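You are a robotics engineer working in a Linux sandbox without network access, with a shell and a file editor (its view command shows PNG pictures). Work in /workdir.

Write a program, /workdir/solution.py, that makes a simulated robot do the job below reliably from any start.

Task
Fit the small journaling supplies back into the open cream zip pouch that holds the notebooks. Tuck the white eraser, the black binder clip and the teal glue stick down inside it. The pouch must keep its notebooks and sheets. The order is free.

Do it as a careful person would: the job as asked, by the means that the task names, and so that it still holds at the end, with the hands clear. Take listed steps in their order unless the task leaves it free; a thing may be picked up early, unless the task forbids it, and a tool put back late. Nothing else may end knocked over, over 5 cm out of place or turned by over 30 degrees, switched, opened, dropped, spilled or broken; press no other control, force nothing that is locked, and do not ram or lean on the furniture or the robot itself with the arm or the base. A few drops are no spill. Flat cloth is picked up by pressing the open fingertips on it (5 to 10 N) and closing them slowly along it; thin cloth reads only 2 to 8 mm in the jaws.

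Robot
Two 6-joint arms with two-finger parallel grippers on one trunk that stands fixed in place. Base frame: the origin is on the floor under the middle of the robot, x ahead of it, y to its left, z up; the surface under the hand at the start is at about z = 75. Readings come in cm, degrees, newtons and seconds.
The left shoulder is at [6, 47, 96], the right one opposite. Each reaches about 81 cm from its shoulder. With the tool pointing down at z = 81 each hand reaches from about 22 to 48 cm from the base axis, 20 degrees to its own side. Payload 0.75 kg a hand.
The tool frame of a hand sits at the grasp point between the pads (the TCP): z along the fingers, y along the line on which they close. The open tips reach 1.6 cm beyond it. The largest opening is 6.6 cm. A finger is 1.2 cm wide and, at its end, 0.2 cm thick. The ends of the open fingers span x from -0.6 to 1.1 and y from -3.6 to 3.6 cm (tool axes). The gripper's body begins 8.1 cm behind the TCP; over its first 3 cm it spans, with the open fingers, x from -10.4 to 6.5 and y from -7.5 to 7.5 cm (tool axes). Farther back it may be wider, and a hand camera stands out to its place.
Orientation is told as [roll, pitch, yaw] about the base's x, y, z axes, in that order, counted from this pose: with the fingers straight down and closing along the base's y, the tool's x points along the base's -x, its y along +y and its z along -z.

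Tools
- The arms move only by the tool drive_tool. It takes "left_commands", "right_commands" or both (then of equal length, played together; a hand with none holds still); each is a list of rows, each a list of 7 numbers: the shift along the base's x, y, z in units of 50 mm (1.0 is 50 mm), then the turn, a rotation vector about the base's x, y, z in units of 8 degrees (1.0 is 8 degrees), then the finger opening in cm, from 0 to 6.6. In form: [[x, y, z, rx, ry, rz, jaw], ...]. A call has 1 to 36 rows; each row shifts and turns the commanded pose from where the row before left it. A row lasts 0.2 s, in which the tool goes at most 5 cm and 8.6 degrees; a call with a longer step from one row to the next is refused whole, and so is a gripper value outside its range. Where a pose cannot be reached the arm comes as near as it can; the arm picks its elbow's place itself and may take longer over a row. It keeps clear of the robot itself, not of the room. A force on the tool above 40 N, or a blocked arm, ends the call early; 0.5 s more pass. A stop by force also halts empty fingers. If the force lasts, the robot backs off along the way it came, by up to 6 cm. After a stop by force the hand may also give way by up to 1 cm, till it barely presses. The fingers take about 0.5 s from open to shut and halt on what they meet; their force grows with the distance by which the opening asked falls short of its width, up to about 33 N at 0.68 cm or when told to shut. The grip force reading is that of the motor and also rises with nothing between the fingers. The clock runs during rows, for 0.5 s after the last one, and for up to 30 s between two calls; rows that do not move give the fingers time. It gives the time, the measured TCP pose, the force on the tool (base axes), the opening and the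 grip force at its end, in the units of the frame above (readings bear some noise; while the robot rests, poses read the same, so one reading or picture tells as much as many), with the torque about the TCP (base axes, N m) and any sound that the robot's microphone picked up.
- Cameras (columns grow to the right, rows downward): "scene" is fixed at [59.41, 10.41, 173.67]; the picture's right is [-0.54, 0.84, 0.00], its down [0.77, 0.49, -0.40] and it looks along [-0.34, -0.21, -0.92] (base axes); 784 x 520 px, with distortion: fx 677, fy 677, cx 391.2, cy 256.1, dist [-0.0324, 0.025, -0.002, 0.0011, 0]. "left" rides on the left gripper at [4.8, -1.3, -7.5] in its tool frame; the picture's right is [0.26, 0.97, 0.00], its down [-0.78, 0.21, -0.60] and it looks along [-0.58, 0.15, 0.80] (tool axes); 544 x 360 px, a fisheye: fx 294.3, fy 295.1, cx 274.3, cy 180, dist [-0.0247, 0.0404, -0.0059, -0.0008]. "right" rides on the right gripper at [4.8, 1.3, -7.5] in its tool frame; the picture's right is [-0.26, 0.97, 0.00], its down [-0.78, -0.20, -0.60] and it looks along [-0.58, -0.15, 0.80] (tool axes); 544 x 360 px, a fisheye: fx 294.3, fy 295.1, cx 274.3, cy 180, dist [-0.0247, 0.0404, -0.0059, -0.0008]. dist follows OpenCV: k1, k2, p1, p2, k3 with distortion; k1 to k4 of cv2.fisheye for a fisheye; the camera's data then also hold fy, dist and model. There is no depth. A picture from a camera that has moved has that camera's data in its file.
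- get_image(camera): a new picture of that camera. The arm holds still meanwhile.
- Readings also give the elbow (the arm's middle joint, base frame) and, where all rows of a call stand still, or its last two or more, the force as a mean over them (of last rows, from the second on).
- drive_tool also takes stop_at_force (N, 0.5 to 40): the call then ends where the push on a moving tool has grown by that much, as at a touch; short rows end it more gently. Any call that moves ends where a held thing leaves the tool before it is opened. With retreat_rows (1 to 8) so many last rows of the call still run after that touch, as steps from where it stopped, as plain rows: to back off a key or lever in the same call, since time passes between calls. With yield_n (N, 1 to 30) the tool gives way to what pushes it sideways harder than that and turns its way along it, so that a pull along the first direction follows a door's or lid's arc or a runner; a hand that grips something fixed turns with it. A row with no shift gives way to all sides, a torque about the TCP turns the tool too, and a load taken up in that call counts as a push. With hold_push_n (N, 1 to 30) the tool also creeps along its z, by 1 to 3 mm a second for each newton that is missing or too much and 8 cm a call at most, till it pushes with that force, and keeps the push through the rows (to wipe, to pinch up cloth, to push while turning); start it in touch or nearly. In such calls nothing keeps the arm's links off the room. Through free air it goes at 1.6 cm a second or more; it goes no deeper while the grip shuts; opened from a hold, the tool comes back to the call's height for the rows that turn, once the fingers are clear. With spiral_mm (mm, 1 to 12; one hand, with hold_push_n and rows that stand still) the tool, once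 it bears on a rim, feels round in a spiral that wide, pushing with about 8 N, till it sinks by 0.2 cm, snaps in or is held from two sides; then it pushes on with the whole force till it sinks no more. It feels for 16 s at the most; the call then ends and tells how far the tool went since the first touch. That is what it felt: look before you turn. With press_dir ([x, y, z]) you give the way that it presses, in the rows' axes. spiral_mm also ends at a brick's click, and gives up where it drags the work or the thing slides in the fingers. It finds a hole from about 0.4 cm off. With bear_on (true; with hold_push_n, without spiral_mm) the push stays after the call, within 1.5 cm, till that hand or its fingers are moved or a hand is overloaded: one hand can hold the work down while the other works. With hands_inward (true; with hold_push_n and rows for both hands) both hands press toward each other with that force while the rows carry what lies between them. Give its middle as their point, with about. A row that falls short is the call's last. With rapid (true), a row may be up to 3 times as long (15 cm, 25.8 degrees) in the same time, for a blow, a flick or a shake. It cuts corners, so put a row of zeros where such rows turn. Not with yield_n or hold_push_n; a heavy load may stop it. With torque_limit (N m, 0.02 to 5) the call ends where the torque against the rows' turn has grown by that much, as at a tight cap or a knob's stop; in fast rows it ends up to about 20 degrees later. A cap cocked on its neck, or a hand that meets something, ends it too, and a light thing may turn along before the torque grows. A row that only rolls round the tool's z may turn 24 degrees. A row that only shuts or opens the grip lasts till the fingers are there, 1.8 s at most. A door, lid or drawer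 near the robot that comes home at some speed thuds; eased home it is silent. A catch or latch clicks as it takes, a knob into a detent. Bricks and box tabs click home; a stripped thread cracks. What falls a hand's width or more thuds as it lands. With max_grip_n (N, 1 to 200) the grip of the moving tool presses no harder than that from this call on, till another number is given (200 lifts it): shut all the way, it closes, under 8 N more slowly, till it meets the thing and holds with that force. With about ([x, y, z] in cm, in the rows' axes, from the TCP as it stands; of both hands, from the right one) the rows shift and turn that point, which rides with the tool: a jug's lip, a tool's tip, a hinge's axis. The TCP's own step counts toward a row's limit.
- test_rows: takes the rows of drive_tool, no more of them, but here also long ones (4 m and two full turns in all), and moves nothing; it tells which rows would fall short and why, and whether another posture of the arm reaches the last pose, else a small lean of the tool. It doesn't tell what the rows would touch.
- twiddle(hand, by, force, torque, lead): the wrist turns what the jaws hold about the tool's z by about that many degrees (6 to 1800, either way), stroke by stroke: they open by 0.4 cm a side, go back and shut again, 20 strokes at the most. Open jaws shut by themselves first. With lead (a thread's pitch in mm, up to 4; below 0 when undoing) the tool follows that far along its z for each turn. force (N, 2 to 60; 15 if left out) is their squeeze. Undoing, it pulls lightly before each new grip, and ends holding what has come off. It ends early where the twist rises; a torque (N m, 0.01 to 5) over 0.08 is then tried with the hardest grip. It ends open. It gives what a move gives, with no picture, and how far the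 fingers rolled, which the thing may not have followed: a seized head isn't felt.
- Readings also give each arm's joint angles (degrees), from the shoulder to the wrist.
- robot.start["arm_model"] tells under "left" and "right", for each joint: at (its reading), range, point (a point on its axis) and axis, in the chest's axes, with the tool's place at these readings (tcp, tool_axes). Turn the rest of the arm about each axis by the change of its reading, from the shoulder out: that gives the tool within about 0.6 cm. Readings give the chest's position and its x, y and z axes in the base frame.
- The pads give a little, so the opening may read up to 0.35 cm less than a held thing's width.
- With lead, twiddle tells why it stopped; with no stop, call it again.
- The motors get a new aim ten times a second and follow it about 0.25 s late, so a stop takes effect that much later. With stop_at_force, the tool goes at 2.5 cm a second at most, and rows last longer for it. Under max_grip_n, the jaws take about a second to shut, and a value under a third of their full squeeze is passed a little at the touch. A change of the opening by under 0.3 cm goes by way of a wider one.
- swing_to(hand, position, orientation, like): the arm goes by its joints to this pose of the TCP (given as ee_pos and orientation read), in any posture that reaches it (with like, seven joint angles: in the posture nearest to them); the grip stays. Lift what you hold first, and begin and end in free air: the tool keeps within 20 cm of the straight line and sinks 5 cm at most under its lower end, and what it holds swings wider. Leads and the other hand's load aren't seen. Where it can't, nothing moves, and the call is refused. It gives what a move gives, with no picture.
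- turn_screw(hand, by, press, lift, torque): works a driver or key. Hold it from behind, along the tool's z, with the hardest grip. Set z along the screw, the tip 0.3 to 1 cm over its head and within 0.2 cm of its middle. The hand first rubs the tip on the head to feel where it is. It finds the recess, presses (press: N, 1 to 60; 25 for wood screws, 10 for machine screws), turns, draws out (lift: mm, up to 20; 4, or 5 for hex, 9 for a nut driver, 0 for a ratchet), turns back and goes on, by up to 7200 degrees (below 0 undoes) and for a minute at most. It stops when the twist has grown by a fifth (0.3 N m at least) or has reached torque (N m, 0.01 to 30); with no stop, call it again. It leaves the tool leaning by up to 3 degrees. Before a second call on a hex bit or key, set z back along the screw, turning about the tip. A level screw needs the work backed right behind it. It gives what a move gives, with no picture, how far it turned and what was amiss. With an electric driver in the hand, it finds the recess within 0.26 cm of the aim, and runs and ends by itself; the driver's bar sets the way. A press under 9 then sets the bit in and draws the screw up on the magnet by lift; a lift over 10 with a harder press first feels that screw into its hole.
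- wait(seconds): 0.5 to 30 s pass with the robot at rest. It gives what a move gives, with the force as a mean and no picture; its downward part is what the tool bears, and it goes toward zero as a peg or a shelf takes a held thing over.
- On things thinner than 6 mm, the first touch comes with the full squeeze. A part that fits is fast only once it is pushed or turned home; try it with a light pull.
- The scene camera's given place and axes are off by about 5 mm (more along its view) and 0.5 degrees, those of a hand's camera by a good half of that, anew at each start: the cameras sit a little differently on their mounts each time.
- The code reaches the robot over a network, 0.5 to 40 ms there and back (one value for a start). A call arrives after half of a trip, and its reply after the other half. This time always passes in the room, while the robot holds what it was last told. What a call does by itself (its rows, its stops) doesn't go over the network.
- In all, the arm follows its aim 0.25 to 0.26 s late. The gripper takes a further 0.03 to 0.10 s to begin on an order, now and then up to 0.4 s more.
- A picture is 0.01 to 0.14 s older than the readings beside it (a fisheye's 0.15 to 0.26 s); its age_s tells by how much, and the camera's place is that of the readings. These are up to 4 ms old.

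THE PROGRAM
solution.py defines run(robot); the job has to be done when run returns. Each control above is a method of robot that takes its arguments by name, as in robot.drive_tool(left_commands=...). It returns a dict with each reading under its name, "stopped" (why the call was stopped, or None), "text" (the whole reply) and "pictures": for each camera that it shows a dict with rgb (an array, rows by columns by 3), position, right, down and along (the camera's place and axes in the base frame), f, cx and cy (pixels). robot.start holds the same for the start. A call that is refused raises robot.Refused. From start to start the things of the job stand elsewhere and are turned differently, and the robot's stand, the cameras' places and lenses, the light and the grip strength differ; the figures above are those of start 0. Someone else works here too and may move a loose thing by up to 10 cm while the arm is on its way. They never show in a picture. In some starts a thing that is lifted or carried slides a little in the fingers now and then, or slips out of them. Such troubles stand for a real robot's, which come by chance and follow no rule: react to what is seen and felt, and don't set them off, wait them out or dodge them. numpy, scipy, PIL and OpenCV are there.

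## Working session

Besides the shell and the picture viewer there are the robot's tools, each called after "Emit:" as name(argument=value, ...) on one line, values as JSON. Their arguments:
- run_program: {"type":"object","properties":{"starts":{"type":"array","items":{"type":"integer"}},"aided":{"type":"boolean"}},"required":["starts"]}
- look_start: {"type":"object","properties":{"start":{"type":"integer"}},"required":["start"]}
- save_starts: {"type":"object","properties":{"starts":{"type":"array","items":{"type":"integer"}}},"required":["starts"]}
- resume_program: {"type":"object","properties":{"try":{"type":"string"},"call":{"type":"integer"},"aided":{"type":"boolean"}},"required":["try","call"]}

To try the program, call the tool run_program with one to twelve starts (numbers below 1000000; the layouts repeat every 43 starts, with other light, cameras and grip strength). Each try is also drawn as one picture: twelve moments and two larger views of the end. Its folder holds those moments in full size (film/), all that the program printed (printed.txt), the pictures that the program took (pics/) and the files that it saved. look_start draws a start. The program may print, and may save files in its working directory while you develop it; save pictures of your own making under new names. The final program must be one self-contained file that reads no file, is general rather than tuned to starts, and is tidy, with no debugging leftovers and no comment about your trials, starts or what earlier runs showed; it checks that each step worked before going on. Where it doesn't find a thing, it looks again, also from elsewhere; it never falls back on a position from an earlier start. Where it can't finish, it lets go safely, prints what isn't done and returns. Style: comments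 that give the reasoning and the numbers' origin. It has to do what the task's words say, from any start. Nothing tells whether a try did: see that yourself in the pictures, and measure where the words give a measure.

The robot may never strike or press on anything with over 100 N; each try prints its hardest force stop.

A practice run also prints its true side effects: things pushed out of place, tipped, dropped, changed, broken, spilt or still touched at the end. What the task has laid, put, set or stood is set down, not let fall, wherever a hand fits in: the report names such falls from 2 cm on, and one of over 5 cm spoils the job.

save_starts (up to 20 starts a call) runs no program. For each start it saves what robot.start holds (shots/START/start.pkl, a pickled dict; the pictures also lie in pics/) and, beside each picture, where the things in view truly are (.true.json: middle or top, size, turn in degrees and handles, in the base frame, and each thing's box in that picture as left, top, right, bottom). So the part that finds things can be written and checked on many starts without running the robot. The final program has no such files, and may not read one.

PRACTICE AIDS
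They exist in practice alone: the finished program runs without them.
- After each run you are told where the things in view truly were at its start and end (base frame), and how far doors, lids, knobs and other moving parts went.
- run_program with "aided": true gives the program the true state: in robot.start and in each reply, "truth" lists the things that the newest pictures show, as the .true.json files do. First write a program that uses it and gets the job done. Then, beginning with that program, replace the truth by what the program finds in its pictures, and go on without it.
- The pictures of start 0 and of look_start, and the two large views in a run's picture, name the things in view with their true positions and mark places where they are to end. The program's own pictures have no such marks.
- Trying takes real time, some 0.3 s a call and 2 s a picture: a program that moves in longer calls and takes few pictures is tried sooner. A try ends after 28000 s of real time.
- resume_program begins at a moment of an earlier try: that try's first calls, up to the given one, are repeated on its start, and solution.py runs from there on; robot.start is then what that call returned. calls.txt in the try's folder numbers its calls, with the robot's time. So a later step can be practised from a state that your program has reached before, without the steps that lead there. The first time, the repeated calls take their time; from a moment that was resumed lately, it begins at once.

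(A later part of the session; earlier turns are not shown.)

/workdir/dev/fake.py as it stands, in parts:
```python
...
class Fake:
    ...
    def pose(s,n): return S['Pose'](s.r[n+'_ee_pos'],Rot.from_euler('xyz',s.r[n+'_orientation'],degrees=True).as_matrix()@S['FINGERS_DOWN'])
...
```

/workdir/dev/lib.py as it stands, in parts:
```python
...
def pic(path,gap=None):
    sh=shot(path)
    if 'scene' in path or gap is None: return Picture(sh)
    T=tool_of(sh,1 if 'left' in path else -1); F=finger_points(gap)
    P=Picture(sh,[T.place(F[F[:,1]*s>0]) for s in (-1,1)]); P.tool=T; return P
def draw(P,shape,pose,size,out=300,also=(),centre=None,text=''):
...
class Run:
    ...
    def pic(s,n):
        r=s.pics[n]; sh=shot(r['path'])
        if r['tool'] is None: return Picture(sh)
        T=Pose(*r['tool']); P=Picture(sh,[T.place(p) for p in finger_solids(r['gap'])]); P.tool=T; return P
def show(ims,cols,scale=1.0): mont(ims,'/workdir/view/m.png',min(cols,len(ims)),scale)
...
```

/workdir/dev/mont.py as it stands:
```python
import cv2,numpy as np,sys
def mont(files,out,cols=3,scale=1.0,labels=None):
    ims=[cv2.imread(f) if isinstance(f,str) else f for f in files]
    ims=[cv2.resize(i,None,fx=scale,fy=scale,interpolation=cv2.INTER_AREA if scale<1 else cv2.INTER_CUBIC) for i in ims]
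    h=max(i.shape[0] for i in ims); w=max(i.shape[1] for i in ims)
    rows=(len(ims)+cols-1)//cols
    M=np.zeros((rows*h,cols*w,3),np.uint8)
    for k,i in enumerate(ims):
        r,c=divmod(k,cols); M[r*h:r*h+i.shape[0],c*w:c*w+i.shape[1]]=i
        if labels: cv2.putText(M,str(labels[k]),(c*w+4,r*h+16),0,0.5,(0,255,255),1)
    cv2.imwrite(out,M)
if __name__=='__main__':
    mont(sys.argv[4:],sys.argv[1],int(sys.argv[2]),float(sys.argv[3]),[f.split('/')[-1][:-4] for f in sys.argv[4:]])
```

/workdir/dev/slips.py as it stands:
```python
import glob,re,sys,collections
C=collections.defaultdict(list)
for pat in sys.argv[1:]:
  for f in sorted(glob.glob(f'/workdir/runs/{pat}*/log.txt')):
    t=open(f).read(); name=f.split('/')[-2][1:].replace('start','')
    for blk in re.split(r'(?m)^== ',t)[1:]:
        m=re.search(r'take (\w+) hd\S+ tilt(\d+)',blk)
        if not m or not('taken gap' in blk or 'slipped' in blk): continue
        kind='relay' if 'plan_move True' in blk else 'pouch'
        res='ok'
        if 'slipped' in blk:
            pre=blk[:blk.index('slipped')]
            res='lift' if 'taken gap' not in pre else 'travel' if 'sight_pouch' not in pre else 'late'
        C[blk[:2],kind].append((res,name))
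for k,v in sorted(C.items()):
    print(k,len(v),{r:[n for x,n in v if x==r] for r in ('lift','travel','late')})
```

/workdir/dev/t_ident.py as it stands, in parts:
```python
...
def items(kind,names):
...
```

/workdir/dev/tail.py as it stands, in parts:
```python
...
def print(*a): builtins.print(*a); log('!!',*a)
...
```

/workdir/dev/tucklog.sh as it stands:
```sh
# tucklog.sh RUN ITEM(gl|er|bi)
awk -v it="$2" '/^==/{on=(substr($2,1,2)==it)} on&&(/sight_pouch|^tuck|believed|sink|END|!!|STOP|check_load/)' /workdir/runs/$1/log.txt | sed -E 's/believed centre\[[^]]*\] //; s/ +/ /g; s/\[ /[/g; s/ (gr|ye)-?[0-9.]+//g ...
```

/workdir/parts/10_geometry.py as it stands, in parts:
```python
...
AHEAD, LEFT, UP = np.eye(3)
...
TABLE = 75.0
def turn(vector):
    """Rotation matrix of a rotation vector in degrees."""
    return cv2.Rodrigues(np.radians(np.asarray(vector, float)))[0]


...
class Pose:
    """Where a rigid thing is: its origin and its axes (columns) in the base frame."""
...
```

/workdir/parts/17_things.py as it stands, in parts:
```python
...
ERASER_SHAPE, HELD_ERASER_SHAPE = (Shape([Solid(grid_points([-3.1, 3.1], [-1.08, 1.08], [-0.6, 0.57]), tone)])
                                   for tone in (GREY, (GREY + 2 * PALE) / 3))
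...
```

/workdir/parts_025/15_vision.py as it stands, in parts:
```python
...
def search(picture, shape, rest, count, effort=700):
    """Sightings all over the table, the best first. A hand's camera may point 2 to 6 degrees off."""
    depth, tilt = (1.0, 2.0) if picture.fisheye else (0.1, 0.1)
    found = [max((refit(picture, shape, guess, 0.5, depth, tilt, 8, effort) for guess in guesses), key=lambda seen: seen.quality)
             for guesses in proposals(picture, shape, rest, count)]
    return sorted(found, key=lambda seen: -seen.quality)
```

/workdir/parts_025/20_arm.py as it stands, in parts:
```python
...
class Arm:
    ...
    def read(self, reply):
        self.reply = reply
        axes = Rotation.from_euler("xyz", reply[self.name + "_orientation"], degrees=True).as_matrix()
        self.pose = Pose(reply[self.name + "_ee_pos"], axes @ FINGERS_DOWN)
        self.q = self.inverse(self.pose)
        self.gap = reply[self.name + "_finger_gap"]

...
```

```bash
cd /workdir && python dev/slips.py 026 | tail -30; sh dev/tucklog.sh 026_start29 gl | head -60; grep -n "cand bi" runs/026_start21/log.txt | sed -n 1,12p; cat dev/lib.py
```

```text
('bi', 'pouch') 11 {'lift': [], 'travel': [], 'late': []}
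('bi', 'relay') 1 {'lift': [], 'travel': [], 'late': []}
('er', 'pouch') 20 {'lift': ['26_25', '26_33'], 'travel': ['26_25', '26_29', '26_30', '26_30', '26_38'], 'late': ['26_21', '26_29', '26_33']}
('er', 'relay') 5 {'lift': [], 'travel': [], 'late': []}
('gl', 'pouch') 11 {'lift': ['26_29', '26_33'], 'travel': [], 'late': []}
('gl', 'relay') 2 {'lift': [], 'travel': [], 'late': []}
 021_right sight_pouch ca q0.46 r0.00 v0.41 d[1.3 -1.1 -0.7] w[-1. 1. -1.]
 023_right sight_pouch ca q0.44 r0.00 v1.00 d[0.3 -0.2 1.1] w[1. 1. 0.]
 025_right check_load foot[-7.6 0.1 4.5] tilt59 lean1
 025_right sight_pouch ca q0.31 r0.00 v0.22 d[-0.9 -1.1 0.5] w[-0. 0. 0.]
tuck right q[30. 51. 43. 40. 38. 131.] tilt59 foot[-7.6 0.1 4.5]
 foot[-3.6 1.3 87.5] | gl[-3.7 2. 92.7] t6 [87.7, 97.7] kr-2.7
 foot[-6.2 0.2 88.3] | gl[-6.5 0.9 93.5] t6 [88.5, 98.5] kr-2.7
FREE> foot[-6.3 0.2 87.3] | gl[-6.6 0.9 92.5] t6 [87.5, 97.5] kr-2.7
 foot[-8.2 0.2 86.4] | gl[-8.6 1.1 91.7] t6 [86.7, 96.7] kr-2.7
FREE> foot[-8.3 0.2 85.3] | gl[-8.7 1. 90.6] t6 [85.6, 95.6] kr-2.7
hit> foot[-7.8 0.8 85.3] | gl[-8.5 1.4 90.6] t6 [85.6, 95.6] kr-2.5
hit> foot[-7.3 0.3 83.5] | gl[-8.2 0.4 90.7] t11 [85.6, 95.7] kr-3.0
hit> foot[-7. 0.1 83.5] | gl[-7.9 0.2 90.7] t9 [85.6, 95.7] kr-3.0
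 END gl[-28. 2.7 76.3] t90 [74.7, 77.8] | er[-33.1 -10.4 75.6] t0 [75.0, 76.2] | bi[-38. -22.2 75.8] t0 [75.0, 76.7] [67.2, -5.5, 80.8]
!! glue stick: its cap does not show in the pouch
hit>hit>!! glue stick: it is no longer where it was
FREE>!! glue stick: it slipped out of the fingers
hit> 207_right sight_pouch ca q0.57 r0.00 v0.39 d[1.4 -2.1 0.1] w[1. 2. -4.]
 209_right sight_pouch ca q0.53 r0.00 v1.00 d[0.2 -0.3 1.2] w[1. 0. -1.]
 211_right check_load foot[-7.1 0. 5.1] tilt58 lean0
 211_right sight_pouch ca q0.34 r0.00 v0.21 d[-1.2 -0.5 -0.4] w[0. 1. -1.]
tuck right q[29. 46. 51. 44. 37. 125.] tilt58 foot[-7.1 0. 5.1]
 foot[-3.9 1. 88.3] | gl[-4.3 1.3 93.3] t6 [88.3, 98.3] kr-2.7
 foot[-6.3 0.2 88.2] | gl[-6.8 0.6 93.2] t6 [88.2, 98.2] kr-2.7
FREE> foot[-6.4 0.2 87.4] | gl[-7.1 0.7 92.4] t6 [87.4, 97.4] kr-2.7
 foot[-8.3 0.1 86.4] | gl[-9. 0.6 91.4] t5 [86.4, 96.4] kr-2.6
FREE> foot[-8.4 0.1 85.1] | gl[-9.2 0.6 90.1] t6 [85.1, 95.1] kr-2.6
FREE> foot[-7.6 0.2 79.3] | gl[-8.7 0.7 83.9] t6 [78.9, 88.9] kr-2.6
 END gl[-8.4 0.2 80.9] t2 [76.0, 85.8] | er[-33.1 -10.4 75.6] t0 [75.0, 76.2] | bi[-38. -22.2 75.8] t0 [75.0, 76.7] [67.0, -5.5, 80.7]
5:  006_left cand bi  
35:  074_right cand bi  
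128:  230_right cand bi  
183:  332_scene cand bi 0.37/0.72@[ 24 -29]* true [24.8, -28.6, 75.8] 118.0
184:  335_right cand bi 0.40/0.74@[ 24 -29]* true [24.8, -28.6, 75.8] 118.0
194:  341_scene cand bi 0.41/0.75@[ 31 -35]* true [31.5, -34.6, 75.8] 89.0
195:  344_right cand bi 0.41/0.81@[ 31 -34]* true [31.5, -34.6, 75.8] 89.0
267:  500_scene cand bi 0.30/0.50@[ 65 -14] true [64.0, -9.2, 82.7] 174.0
271:  505_scene cand bi 0.31/0.48@[ 65 -14] true [64.0, -9.2, 82.7] 174.0
272:  508_right cand bi  true [64.0, -9.2, 82.7] 174.0
273:  512_left cand bi  true [64.0, -9.2, 82.7] 174.0
274:  516_right cand bi  true [64.0, -9.2, 82.7] 174.0
import glob,json,pickle,sys,time
sys.path.insert(0,'/workdir/dev')
for _f in sorted(glob.glob('/workdir/parts/*.py')): exec(compile(open(_f).read(),_f,'exec'))
from mont import mont
from cam import truths
def shot(path):
    p=json.load(open(path+'.json')); p['rgb']=cv2.imread(path+'.png')[...,::-1].copy(); return p
def tool_of(sh,side):
    "tool pose from the camera's pose"
    r=np.array([.26*side,.97,0]); d=np.array([-.78,.205*side,-.6]); a=np.array([-.58,.15*side,.8])
    u,_,v=np.linalg.svd(np.array([r,d,a]).T); mount=Pose([4.83,-1.28*side,-7.54],u@v)
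    u,_,v=np.linalg.svd(np.transpose([sh['right'],sh['down'],sh['along']])); return Pose(sh['position'],u@v)@mount.inverse()
def pic(path,gap=None):
    sh=shot(path)
    if 'scene' in path or gap is None: return Picture(sh)
    T=tool_of(sh,1 if 'left' in path else -1); F=finger_points(gap)
    P=Picture(sh,[T.place(F[F[:,1]*s>0]) for s in (-1,1)]); P.tool=T; return P
def draw(P,shape,pose,size,out=300,also=(),centre=None,text=''):
    c=pose.origin if centre is None else centre
    a,b=P.pixels(c); k=P.pixels_per_cm(c)*size/out
    im=cv2.warpAffine(np.uint8(P.rgb[...,::-1]),np.array([[k,0,a-out/2*k],[0,k,b-out/2*k]]),(out,out),flags=cv2.INTER_CUBIC|cv2.WARP_INVERSE_MAP)
    for p,col in [*((q,(255,128,0)) for q in also),(pose,(0,255,0))]:
        pts=shape.outline(p.local(P.camera.origin),90 if size<16 else 160)[0]
        for u in (P.pixels(p.place(pts))-[a,b])/k+out/2: cv2.circle(im,tuple(np.int32(u*16)),14,col,-1,cv2.LINE_AA,4)
    cv2.putText(im,text,(3,out-5),0,.45,(0,255,255),1)
    return im
def true_pose(t):
    n=t['name']
    if n=='glue stick': return Pose(t['centre'],turn(LEFT*90))
    if n=='canvas zip pouch':
        k=np.array(t['corners']); return Pose.upright(at_height(t['centre'],75),bearing(k[0]-k[1]+k[3]-k[2]))
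    return Pose.upright(t['centre'],t['yaw']+(90 if n=='binder clip' else 0))
SH={'glue stick':GLUE_SHAPE,'eraser':ERASER_SHAPE,'binder clip':CLIP_SHAPE,'canvas zip pouch':POUCH_SHAPE}
SUP={s.name:s for s in (GLUE,ERASER,CLIP)}
class Run:
    def __init__(s,name):
        s.name=name; s.R=pickle.load(open(f'/workdir/runs/{name}/rec.pkl','rb'))
        fs=sorted((f[:-4] for f in glob.glob(f'/workdir/runs/{name}/pics/*.png') if not f.split('/')[-1].startswith('000')),key=lambda f:int(f.split('/')[-1].split('_')[0]))
        s.pics={r['pic']:dict(r,path=f) for r,f in zip([r for r in s.R if r['kind']=='pic'],fs)}
        s.fits=[r for r in s.R if r['kind']=='fit']
    def pic(s,n):
        r=s.pics[n]; sh=shot(r['path'])
        if r['tool'] is None: return Picture(sh)
        T=Pose(*r['tool']); P=Picture(sh,[T.place(p) for p in finger_solids(r['gap'])]); P.tool=T; return P
def show(ims,cols,scale=1.0): mont(ims,'/workdir/view/m.png',min(cols,len(ims)),scale)
def whole(run,k,fits=True):
    P=run.pic(k); im=np.uint8(P.rgb[...,::-1]).copy(); c,_=cv2.findContours(np.uint8(P.free==0),cv2.RETR_LIST,1); cv2.drawContours(im,c,-1,(0,120,0),1)
    for n,t in run.pics[k]['truth'].items():
        if n in SUP: cv2.circle(im,np.int32(P.pixels(np.array(t['centre']))),3,(0,0,255))
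    def dr(n,p,col):
        p=Pose(*p)
        for u in P.pixels(p.place(SH[n].outline(p.local(P.camera.origin),120 if 'pouch' in n else 50)[0])): cv2.circle(im,tuple(np.int32(u*16)),12,col,-1,cv2.LINE_AA,4)
    for r in run.R:
        if r.get('pic')==k and r['kind']=='fit': dr(r['name'],r['pose'],(0,255,0))
        if r.get('pic')==k and r['kind']=='search' and 'pouch' not in r['name']:
            for p,q,v in r['found'][:3]: dr(r['name'],p,(0,255,255))
    cv2.putText(im,run.name[4:]+' '+k,(3,15),0,.5,(0,255,255)); return im
```

```bash
cd /workdir && python dev/t_err.py gl 026 025 024 | tail -50; cat dev/t_err.py
```

```text
26_start21 025_right  look[ 0.9 -0.0 -0.5] q0.60 hover[ 0.6 -0.3  0.0] q0.64 v0.37 foot[-6.5  0.1  5.7] t50 true t4
26_start25 024_left   look[ 0.2  0.0  0.2] q0.60 hover[ 0.1 -0.0  0.3] q0.61 v0.39 foot[-6.5  0.1  6.0] t47 true t3
26_start29 025_right  look[-0.7 -1.7  0.3] q0.44 hover[-0.2 -0.7 -0.4] q0.31 v0.22 foot[-7.6  0.1  4.5] t59 true t6
26_start29 211_right  look[ 0.2 -0.8  0.2] q0.53 hover[ 0.2 -0.1 -0.1] q0.34 v0.21 foot[-7.1  0.0  5.1] t58 true t6
26_start30 024_left   look[-1.1  0.0  0.1] q0.68 hover[-0.5 -0.1  0.2] q0.66 v0.29 foot[-7.3 -0.2  4.8] t57 true t3
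26_start32 025_right  look[ 0.6 -0.2  0.3] q0.53 hover[ 0.6  0.1  0.2] q0.45 v0.26 foot[-7.2 -0.3  4.4] t58 true t3
26_start33 044_right  look[ 0.9  0.1  0.2] q0.53 hover[ 0.6 -0.0 -0.0] q0.54 v0.31 foot[-6.3  0.0  5.5] t50 true t4
26_start36 025_left   look[ 0.2 -0.0  0.1] q0.62 hover[-0.1  0.1  0.3] q0.63 v0.36 foot[-6.7  0.0  5.5] t50 true t4
26_start38 051_right  look[ 0.5  0.1  0.2] q0.58 hover[ 0.4 -0.1  0.0] q0.41 v0.25 foot[-7.4 -0.2  4.2] t58 true t1
25_start16 024_left   look[ 0.9 -0.4  0.4] q0.63 hover[ 0.2 -0.2  0.1] q0.65 v0.35 foot[-6.8  0.1  5.7] t50 true t6
25_start20 024_left   look[-0.4  0.0  0.0] q0.63 hover[-0.1  0.0  0.2] q0.66 v0.34 foot[-6.6  0.0  5.6] t50 true t3
25_start21 025_left   look[-0.4 -0.5 -0.1] q0.69 hover[-0.5 -0.3 -0.2] q0.63 v0.40 foot[-6.7 -0.1  5.4] t51 true t9
25_start21 047_left   look[ 0.1 -0.6  1.0] q0.69 hover[-0.1 -0.3  0.5] q0.59 v0.42 foot[-6.8 -0.3  5.5] t51 true t8
25_start23 035_left   look[ 0.1  0.1 -0.7] q0.67 hover[ 0.1 -0.2 -2.1] q0.20 v0.40 foot[-7.0 -0.0  5.5] t52 true t0
25_start23 044_left   look[ 0.5 -0.9 -0.5] q0.66 hover[ 0.8 -0.6 -0.5] q0.60 v0.34 foot[-5.8  0.3  6.8] t41 true t1
25_start23 125_left   look[ 0.2  0.4  0.2] q0.63 hover[ 0.4  0.4  0.1] q0.65 v0.43 foot[-6.6 -0.2  6.3] t50 true t14
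25_start24 024_left   look[ 0.8  0.2  0.1] q0.63 hover[ 1.0  0.0  0.6] q0.38 v0.27 foot[-6.6  0.2  5.4] t50 true t2
25_start27 024_left   look[-0.2 -0.3  0.1] q0.65 hover[-0.2 -0.2  0.1] q0.69 v0.36 foot[-6.8  0.1  5.7] t50 true t3
25_start29 024_left   look[-0.3 -0.4 -0.4] q0.62 hover[-0.0 -0.1 -0.1] q0.64 v0.42 foot[-6.7 -0.1  5.7] t50 true t7
25_start29 038_left   look[ 0.1 -0.7 -0.6] q0.63 hover[-0.1 -0.2  0.2] q0.62 v0.41 foot[-6.7 -0.3  5.6] t51 true t7
25_start29 054_left   look[ 0.3 -0.6  0.4] q0.62 hover[-0.0 -0.4  0.6] q0.63 v0.42 foot[-6.8 -0.2  5.6] t51 true t6
25_start41 021_left   look[ 0.4 -0.1  0.1] q0.64 hover[ 0.5  0.0  0.1] q0.54 v0.35 foot[-6.5  0.2  5.8] t50 true t4
24_start15 028_left   look[-0.1  0.1 -0.2] q0.64 hover[ 0.1  0.1  0.0] q0.62 v0.34 foot[-6.5 -0.0  5.5] t50 true t3
24_start18 025_left   look[-0.1  0.1 -0.1] q0.64 hover[ 0.5 -0.1 -0.2] q0.67 v0.32 foot[-5.4 -0.4  6.4] t41 true t4
24_start18 094_left   look[-0.3  0.7 -0.1] q0.50 hover[-0.1 -0.0  0.3] q0.47 v0.29 foot[-6.6 -0.4  7.3] t45 true t12
24_start4  023_left   look[ 1.3 -0.1 -0.1] q0.64 hover[ 1.1 -0.1 -0.0] q0.62 v0.34 foot[-6.3 -0.3  6.4] t43 true t4
24_start4  092_right  look[-0.1 -0.3  0.6] q0.54 hover[-0.0 -0.1  0.3] q0.37 v0.23 foot[-7.1 -0.3  6.2] t52 true t3
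[ 0.2 -0.2  0.1  0.2 -0.1  0.0] [ 0.5  0.5  0.4  0.4  0.2  0.5]
exec(open('/workdir/dev/lib.py').read())
import os
np.set_printoptions(suppress=True,linewidth=220,precision=1,floatmode='fixed',sign=' ')
def hovers(item,pats):
  for pat in pats:
    for d in sorted(glob.glob(f'/workdir/runs/{pat}*')):
        run=Run(os.path.basename(d)); ks=list(run.pics); sp=[f for f in run.fits if f['who']=='sight_pouch']; seen=[]
        for a,f in zip(sp,sp[1:]):
            r=run.pics[f['pic']]
            if np.allclose(f['shifts'],0.7*np.eye(3)) and r['load'] and r['load'][0][:2]==item and r['load'][0] in r['truth'] and r['load'][0] in run.pics[a['pic']]['truth']:
                i=ks.index(f['pic'])
                nxt=[run.pics[k] for k in ks[i+1:i+4] if run.pics[k]['load']]
                if not nxt: continue
                sup=SUP[r['load'][0]]; key=round(r['gap'],1),r['load'][1][0].round(0).tolist()
                if len(seen)>=3: continue
                seen.append(key)
                yield run,a,f,sup,Load(sup,Pose(*nxt[0]['load'][1]))
def tpouch(run):
    t=next(r['truth']['canvas zip pouch'] for r in run.pics.values() if 'canvas zip pouch' in r['truth']); p=true_pose(t); return Pose(at_height(p.origin,RIM),p.axes)
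def err(run,f,L,pose=None):
    r=run.pics[f['pic']]; T=Pose(*r['tool']); P=pose or Pose(*f['pose'])
    return P.local(T.place(L.pose.origin))-tpouch(run).local(r['truth'][L.supply.name]['centre'])
if __name__=='__main__':
  E=[]
  for run,a,f,sup,L in hovers(sys.argv[1],sys.argv[2:]):
    e1,e2=err(run,a,L),err(run,f,L); E.append([*e1,*e2])
    print(f"{run.name[1:]:11}{f['pic']:10} look{e1} q{a['q']:.2f} hover{e2} q{f['q']:.2f} v{f['v']:.2f} foot{L.foot} t{L.tilt:.0f} true t{run.pics[f['pic']]['truth'][sup.name].get('tilt')}")
  print(np.mean(E,0),np.std(E,0))
```

```bash
cd /workdir && for r in runs/02[3456]_*; do r=${r#runs/}; sh dev/tucklog.sh $r gl | awk -v r=$r '/^tuck/{printf "\n%s %s:", r,$2} /^(FREE|hit)> foot/{match($0,/foot\[[^]]*\]/); f=substr($0,RSTART+5,RLENGTH-6); n=split(f,a," "); match($0,/t[0-9]+ \[[0-9.]+/); t=substr($0,RSTART,RLENGTH); sub(/.*\[/,"",t); printf " %s%s/%s", substr($1,1,1),a[n],t} /END/{match($0,/gl\[[^]]*\] t[0-9]+/); printf " END %s", substr($0,RSTART,RLENGTH)} /!!/{printf " %s",$0}'; done | cut -c1-230
```

```text
024_start15 left: F87.2/87.1 F84.6/84.5 F79.6/79.5 END gl[-7.8 0.1 80.9] t1
024_start18 left: F87.5/87.7 F84.9/85.2 F79.6/80.0 END gl[-18.3 4.1 76.3] t90 !! glue stick: its cap does not show in the pouch
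024_start18 left: F87.5/87.2 F84.9/84.7 F78./77.9 END gl[-16.8 -9.7 76.3] t90 !! glue stick: the pouch is not to be seen !! glue stick: the pouch is not to be seen !! glue stick: the pouch is not to be seen !! glue stick: the pouc
024_start4 left: F87.4/87.3 F84.3/84.2 F79.3/79.2 END gl[-16.9 -1.7 76.3] t90 !! glue stick: its cap does not show in the pouch
024_start4 right: F87.1/86.8 h86.2/85.8 F84.9/84.5 F78.7/78.5 END gl[-8.2 0. 81.1] t4
025_start16 left: F87.2/86.8 h86.2/85.8 F84.8/84.4 F79.1/78.4 END gl[-7.9 0.5 80.7] t5
025_start20 left: F86.7/86.5 h86./85.8 F85./84.8 F79.5/79.4 END gl[-8.1 -0.1 80.9] t1
025_start21 left: h87.9/87.9 !! glue stick: it meets something in the mouth !! glue stick: the arm was stopped on its way !! glue stick: the arm was stopped on its way !! glue stick: the arm was stopped on its way
025_start21 left: h87./86.3 !! glue stick: it meets something in the mouth !! glue stick: the arm was stopped on its way !! glue stick: the pouch is out of this arm's reach !! glue stick: the pouch is out of this arm's reach
025_start23 left: F87.2/87.8 F84.8/85.4 F79.3/79.9 END gl[-13.4 8.1 76.3] t90 !! glue stick: its cap does not show in the pouch
025_start23 left: F86.9/86.5 F84.6/84.1 F79.3/78.9 END gl[-7.9 -0.1 81.1] t2
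025_start24 left: F87.5/86.8 F85.2/84.5 F79.7/79.0 END gl[-8.4 -0. 80.8] t3
025_start27 left: F87./86.9 h86./85.8 F85./84.8 F79.3/79.2 END gl[-8. 0.3 80.7] t1
025_start29 left: h86.9/86.9 !! glue stick: it meets something in the mouth
025_start29 left: h88.9/88.5 !! glue stick: it meets something in the mouth !! glue stick: the arm was stopped on its way
025_start29 left: F87.1/86.3 h86.4/85.6 F84.7/83.9 F79.5/78.6 END gl[-8.3 -0.1 80.5] t1
025_start41 left: F86.9/86.8 F84.4/84.3 F79.4/79.4 END gl[-7.8 0.1 80.8] t2
026_start21 right: F87.1/87.0 F85./84.9 F79.6/79.5 END gl[-8.4 0.1 81.2] t2
026_start25 left: F87.2/86.9 h86.1/85.8 F84.8/84.5 F79.5/79.1 END gl[-8.4 -0. 81. ] t0
026_start29 right: F87.3/87.5 F85.3/85.6 h85.3/85.6 h83.5/85.6 h83.5/85.6 END gl[-28. 2.7 76.3] t90 !! glue stick: its cap does not show in the pouch hit>hit>!! glue stick: it is no longer where it was FREE>!! glue stick: it slipp
026_start29 right: F87.4/87.4 F85.1/85.1 F79.3/78.9 END gl[-8.4 0.2 80.9] t2
026_start30 left: F87.1/86.9 h86./85.8 h86./85.8 F84.7/84.5 F79.4/79.3 END gl[-8.1 -0.1 81. ] t0
026_start32 right: F87.5/87.1 F85.1/84.6 F80./79.3 END gl[-7.9 0.2 80.8] t2 !! glue stick: it slipped out of the fingers
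026_start33 right: F87./86.9 F84.5/84.3 F79.9/79.7 END gl[-8.3 0.2 80.8] t1
026_start36 left: F87.4/87.0 h86.2/85.8 h86.3/85.8 F85.2/84.8 F79.4/79.0 END gl[-8.2 0.4 80.8] t2
026_start38 right: F87.3/87.3 F84.9/84.9 F79.7/79.7 END gl[-8.2 0.1 80.8] t3awk: fatal: cannot open file `/workdir/runs/023_start15/log.txt' for reading: No such file or directory
```

```bash
cd /workdir && grep -n "==\|!!\|take\|taken" runs/026_start30/log.txt | sed -n 1,40p | cut -c1-150; cat > /tmp/st.py <<'E'
exec(open('/workdir/dev/lib.py').read())
run=Run('026_start30')
rest=Pose(UP*(TABLE+3.1),turn(LEFT*90))
ims=[]
for k,r in run.pics.items():
    t=r['truth'].get('eraser')
    if t and t['centre'][2]>77.5 and t['centre'][2]<78.6 and not r['load']:
        P=run.pic(k); f=search(P,ERASER_SHAPE,rest,3)
        print(k,t['centre'],[(s.pose.origin.round(),round(s.quality,2),round(s.relief,2)) for s in f])
        if len(ims)<8: ims.append(draw(P,ERASER_SHAPE,f[0].pose,14,centre=np.array(t['centre']),text=k))
        else: break
show(ims,4)
E
OMP_NUM_THREADS=1 python /tmp/st.py
```

```text
1:== glue stick t=0
8:take left hd0 tilt58 open6.6 cost3.0 comfort32 q[  39.   31.  113. -112.   36.  -40.]
9:  009_left take gl q0.72 r0.79 v1.00 d[-0.5 -0.5 -1.7] w[-3. -0.  1.]
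10:  011_left take gl q0.76 r0.47 v1.00 d[-0.1 -0.2 -0.1] w[ 0.  0. -0.]
11:  013_left take gl q0.72 r0.37 v1.00 d[ 0.  -0.  -0.1] w[-0.  0. -0.]
12:  taken gap 2.33 foot[-7.2  0.   4.6] tilt58
41:== eraser t=107.4
53:take left hd-147 tilt15 open6.0 cost0.0 comfort35 q[  55.   34.  102.   21.   47. -107.]
54:  120_left take er q0.67 r0.65 v1.00 d[ 0.3  1.3 -0.1] w[4. 3. 0.]
55:  122_left take er q0.65 r0.75 v1.00 d[ 0.1 -0.   0.2] w[ 0. -0. -0.]
56:  124_left take er q0.62 r0.62 v1.00 d[ 0.1 -0.   0. ] w[1. 1. 0.]
58:  taken gap 2.08 foot[ 3.3 -0.   0. ] tilt-106
61:== eraser t=185.1
69:take right hd63 tilt32 open6.0 cost3.0 comfort32 q[63. 51. 72.  0. 25. -1.]
70:  154_right take er q0.67 r0.71 v1.00 d[-0.4  0.3  0.7] w[2. 2. 0.]
71:  156_right take er q0.66 r0.71 v1.00 d[ 0.5  0.1 -0.1] w[-1.  1. -0.]
72:  158_right take er q0.63 r0.58 v1.00 d[ 0.1 -0.  -0. ] w[-0. -0. -0.]
74:  taken gap 2.08 foot[-4.6 -0.   4.1] tilt59
76:!! eraser: it slipped out of the fingers
77:== eraser t=229.2
85:take right hd103 tilt38 open6.0 cost0.0 comfort23 q[ 59.  64.  48.  37.  46. -65.]
86:  180_right take er q0.63 r0.47 v1.00 d[0.6 0.1 1.3] w[-0. -2.  0.]
87:  182_right take er q0.59 r0.34 v1.00 d[ 0.3 -0.1  0. ] w[-1. -1.  0.]
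88:  184_right take er q0.47 r0.14 v1.00 d[ 0.1 -0.  -0.2] w[ 0. -1.  0.]
90:  taken gap 2.08 foot[-3.6 -0.   4.8] tilt52
92:!! eraser: it slipped out of the fingers
93:== eraser t=276.7
111:!! eraser: it is not to be seen
112:== eraser t=402.5
126:!! eraser: it is not to be seen
127:== binder clip t=493.9
134:take right hd162 tilt38 open6.6 cost0.0 comfort35 q[  46.   43.   92.   37.   68. -137.]
135:  304_right take bi q0.49 r0.48 v0.49 d[-6.  -0.9  0.5] w[-2.  1. -1.]
136:  304_right take bi q0.55 r0.44 v0.29 d[ 0.5 -0.   0. ] w[-0. -0.  0.]
137:!! binder clip: it may lie the other way round
138:== binder clip t=514.8
146:take right hd161 tilt38 open6.6 cost0.0 comfort35 q[  36.   49.   79.   31.   78. -138.]
147:  317_right take bi q0.74 r0.90 v1.00 d[ 1.1 -1.3  0.7] w[-4.  1. -2.]
148:  317_right take bi q0.52 r0.90 v1.00 d[ 0.4  0.  -0.1] w[ 0. -1.  1.]
149:  319_right take bi q0.68 r0.93 v1.00 d[-0.3  0.  -0.1] w[ 0. -0. -0.]
198_scene [31.0, 14.5, 78.1] [(array([32., 14., 78.]), np.float64(0.49), np.float64(0.46)), (array([74., -9., 78.]), np.float64(0.36), np.float64(0.36)), (array([57., -1., 78.]), np.float64(0.28), np.float64(-0.0))]
201_left [31.0, 14.5, 78.1] [(array([65., -7., 78.]), np.float64(0.28), np.float64(-0.55)), (array([24., -8., 79.]), np.float64(0.19), np.float64(-0.16)), (array([ 38., -26.,  78.]), np.float64(0.01), np.float64(-0.03))]
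205_right [31.0, 14.5, 78.1] [(array([30., 15., 78.]), np.float64(0.57), np.float64(0.84)), (array([29., 11., 79.]), np.float64(0.14), np.float64(-0.04)), (array([ 40., -19.,  78.]), np.float64(0.11), np.float64(-0.1))]
209_left [31.0, 14.5, 78.1] [(array([32., 14., 78.]), np.float64(0.53), np.float64(0.4)), (array([ 54., -15.,  78.]), np.float64(0.19), np.float64(-0.21)), (array([ 42., -15.,  78.]), np.float64(0.05), np.float64(-0.05))]
212_left [31.0, 14.5, 78.1] [(array([32., 14., 78.]), np.float64(0.53), np.float64(-0.36)), (array([27., -3., 79.]), np.float64(0.15), np.float64(-0.03)), (array([64., 15., 78.]), np.float64(0.02), np.float64(-0.14))]
216_right [31.0, 14.5, 78.1] [(array([32., 11., 78.]), np.float64(0.41), np.float64(0.6)), (array([29.,  3., 77.]), np.float64(0.07), np.float64(-0.07)), (array([ 37., -32.,  78.]), np.float64(0.04), np.float64(-0.13))]
220_left [31.0, 14.5, 78.1] [(array([32., 14., 78.]), np.float64(0.51), np.float64(0.12)), (array([ 64., -15.,  78.]), np.float64(0.32), np.float64(-0.18)), (array([ 40., -18.,  78.]), np.float64(0.04), np.float64(-0.06))]
223_left [31.0, 14.5, 78.1] [(array([32., 14., 78.]), np.float64(0.54), np.float64(0.55)), (array([ 54., -14.,  78.]), np.float64(0.12), np.float64(-0.19)), (array([61., 16., 78.]), np.float64(0.01), np.float64(-0.08))]
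226_left [31.0, 14.5, 78.1] [(array([32., 14., 78.]), np.float64(0.44), np.float64(-0.22)), (array([28., -3., 79.]), np.float64(0.16), np.float64(-0.04)), (array([64., 15., 78.]), np.float64(0.04), np.float64(-0.15))]
```

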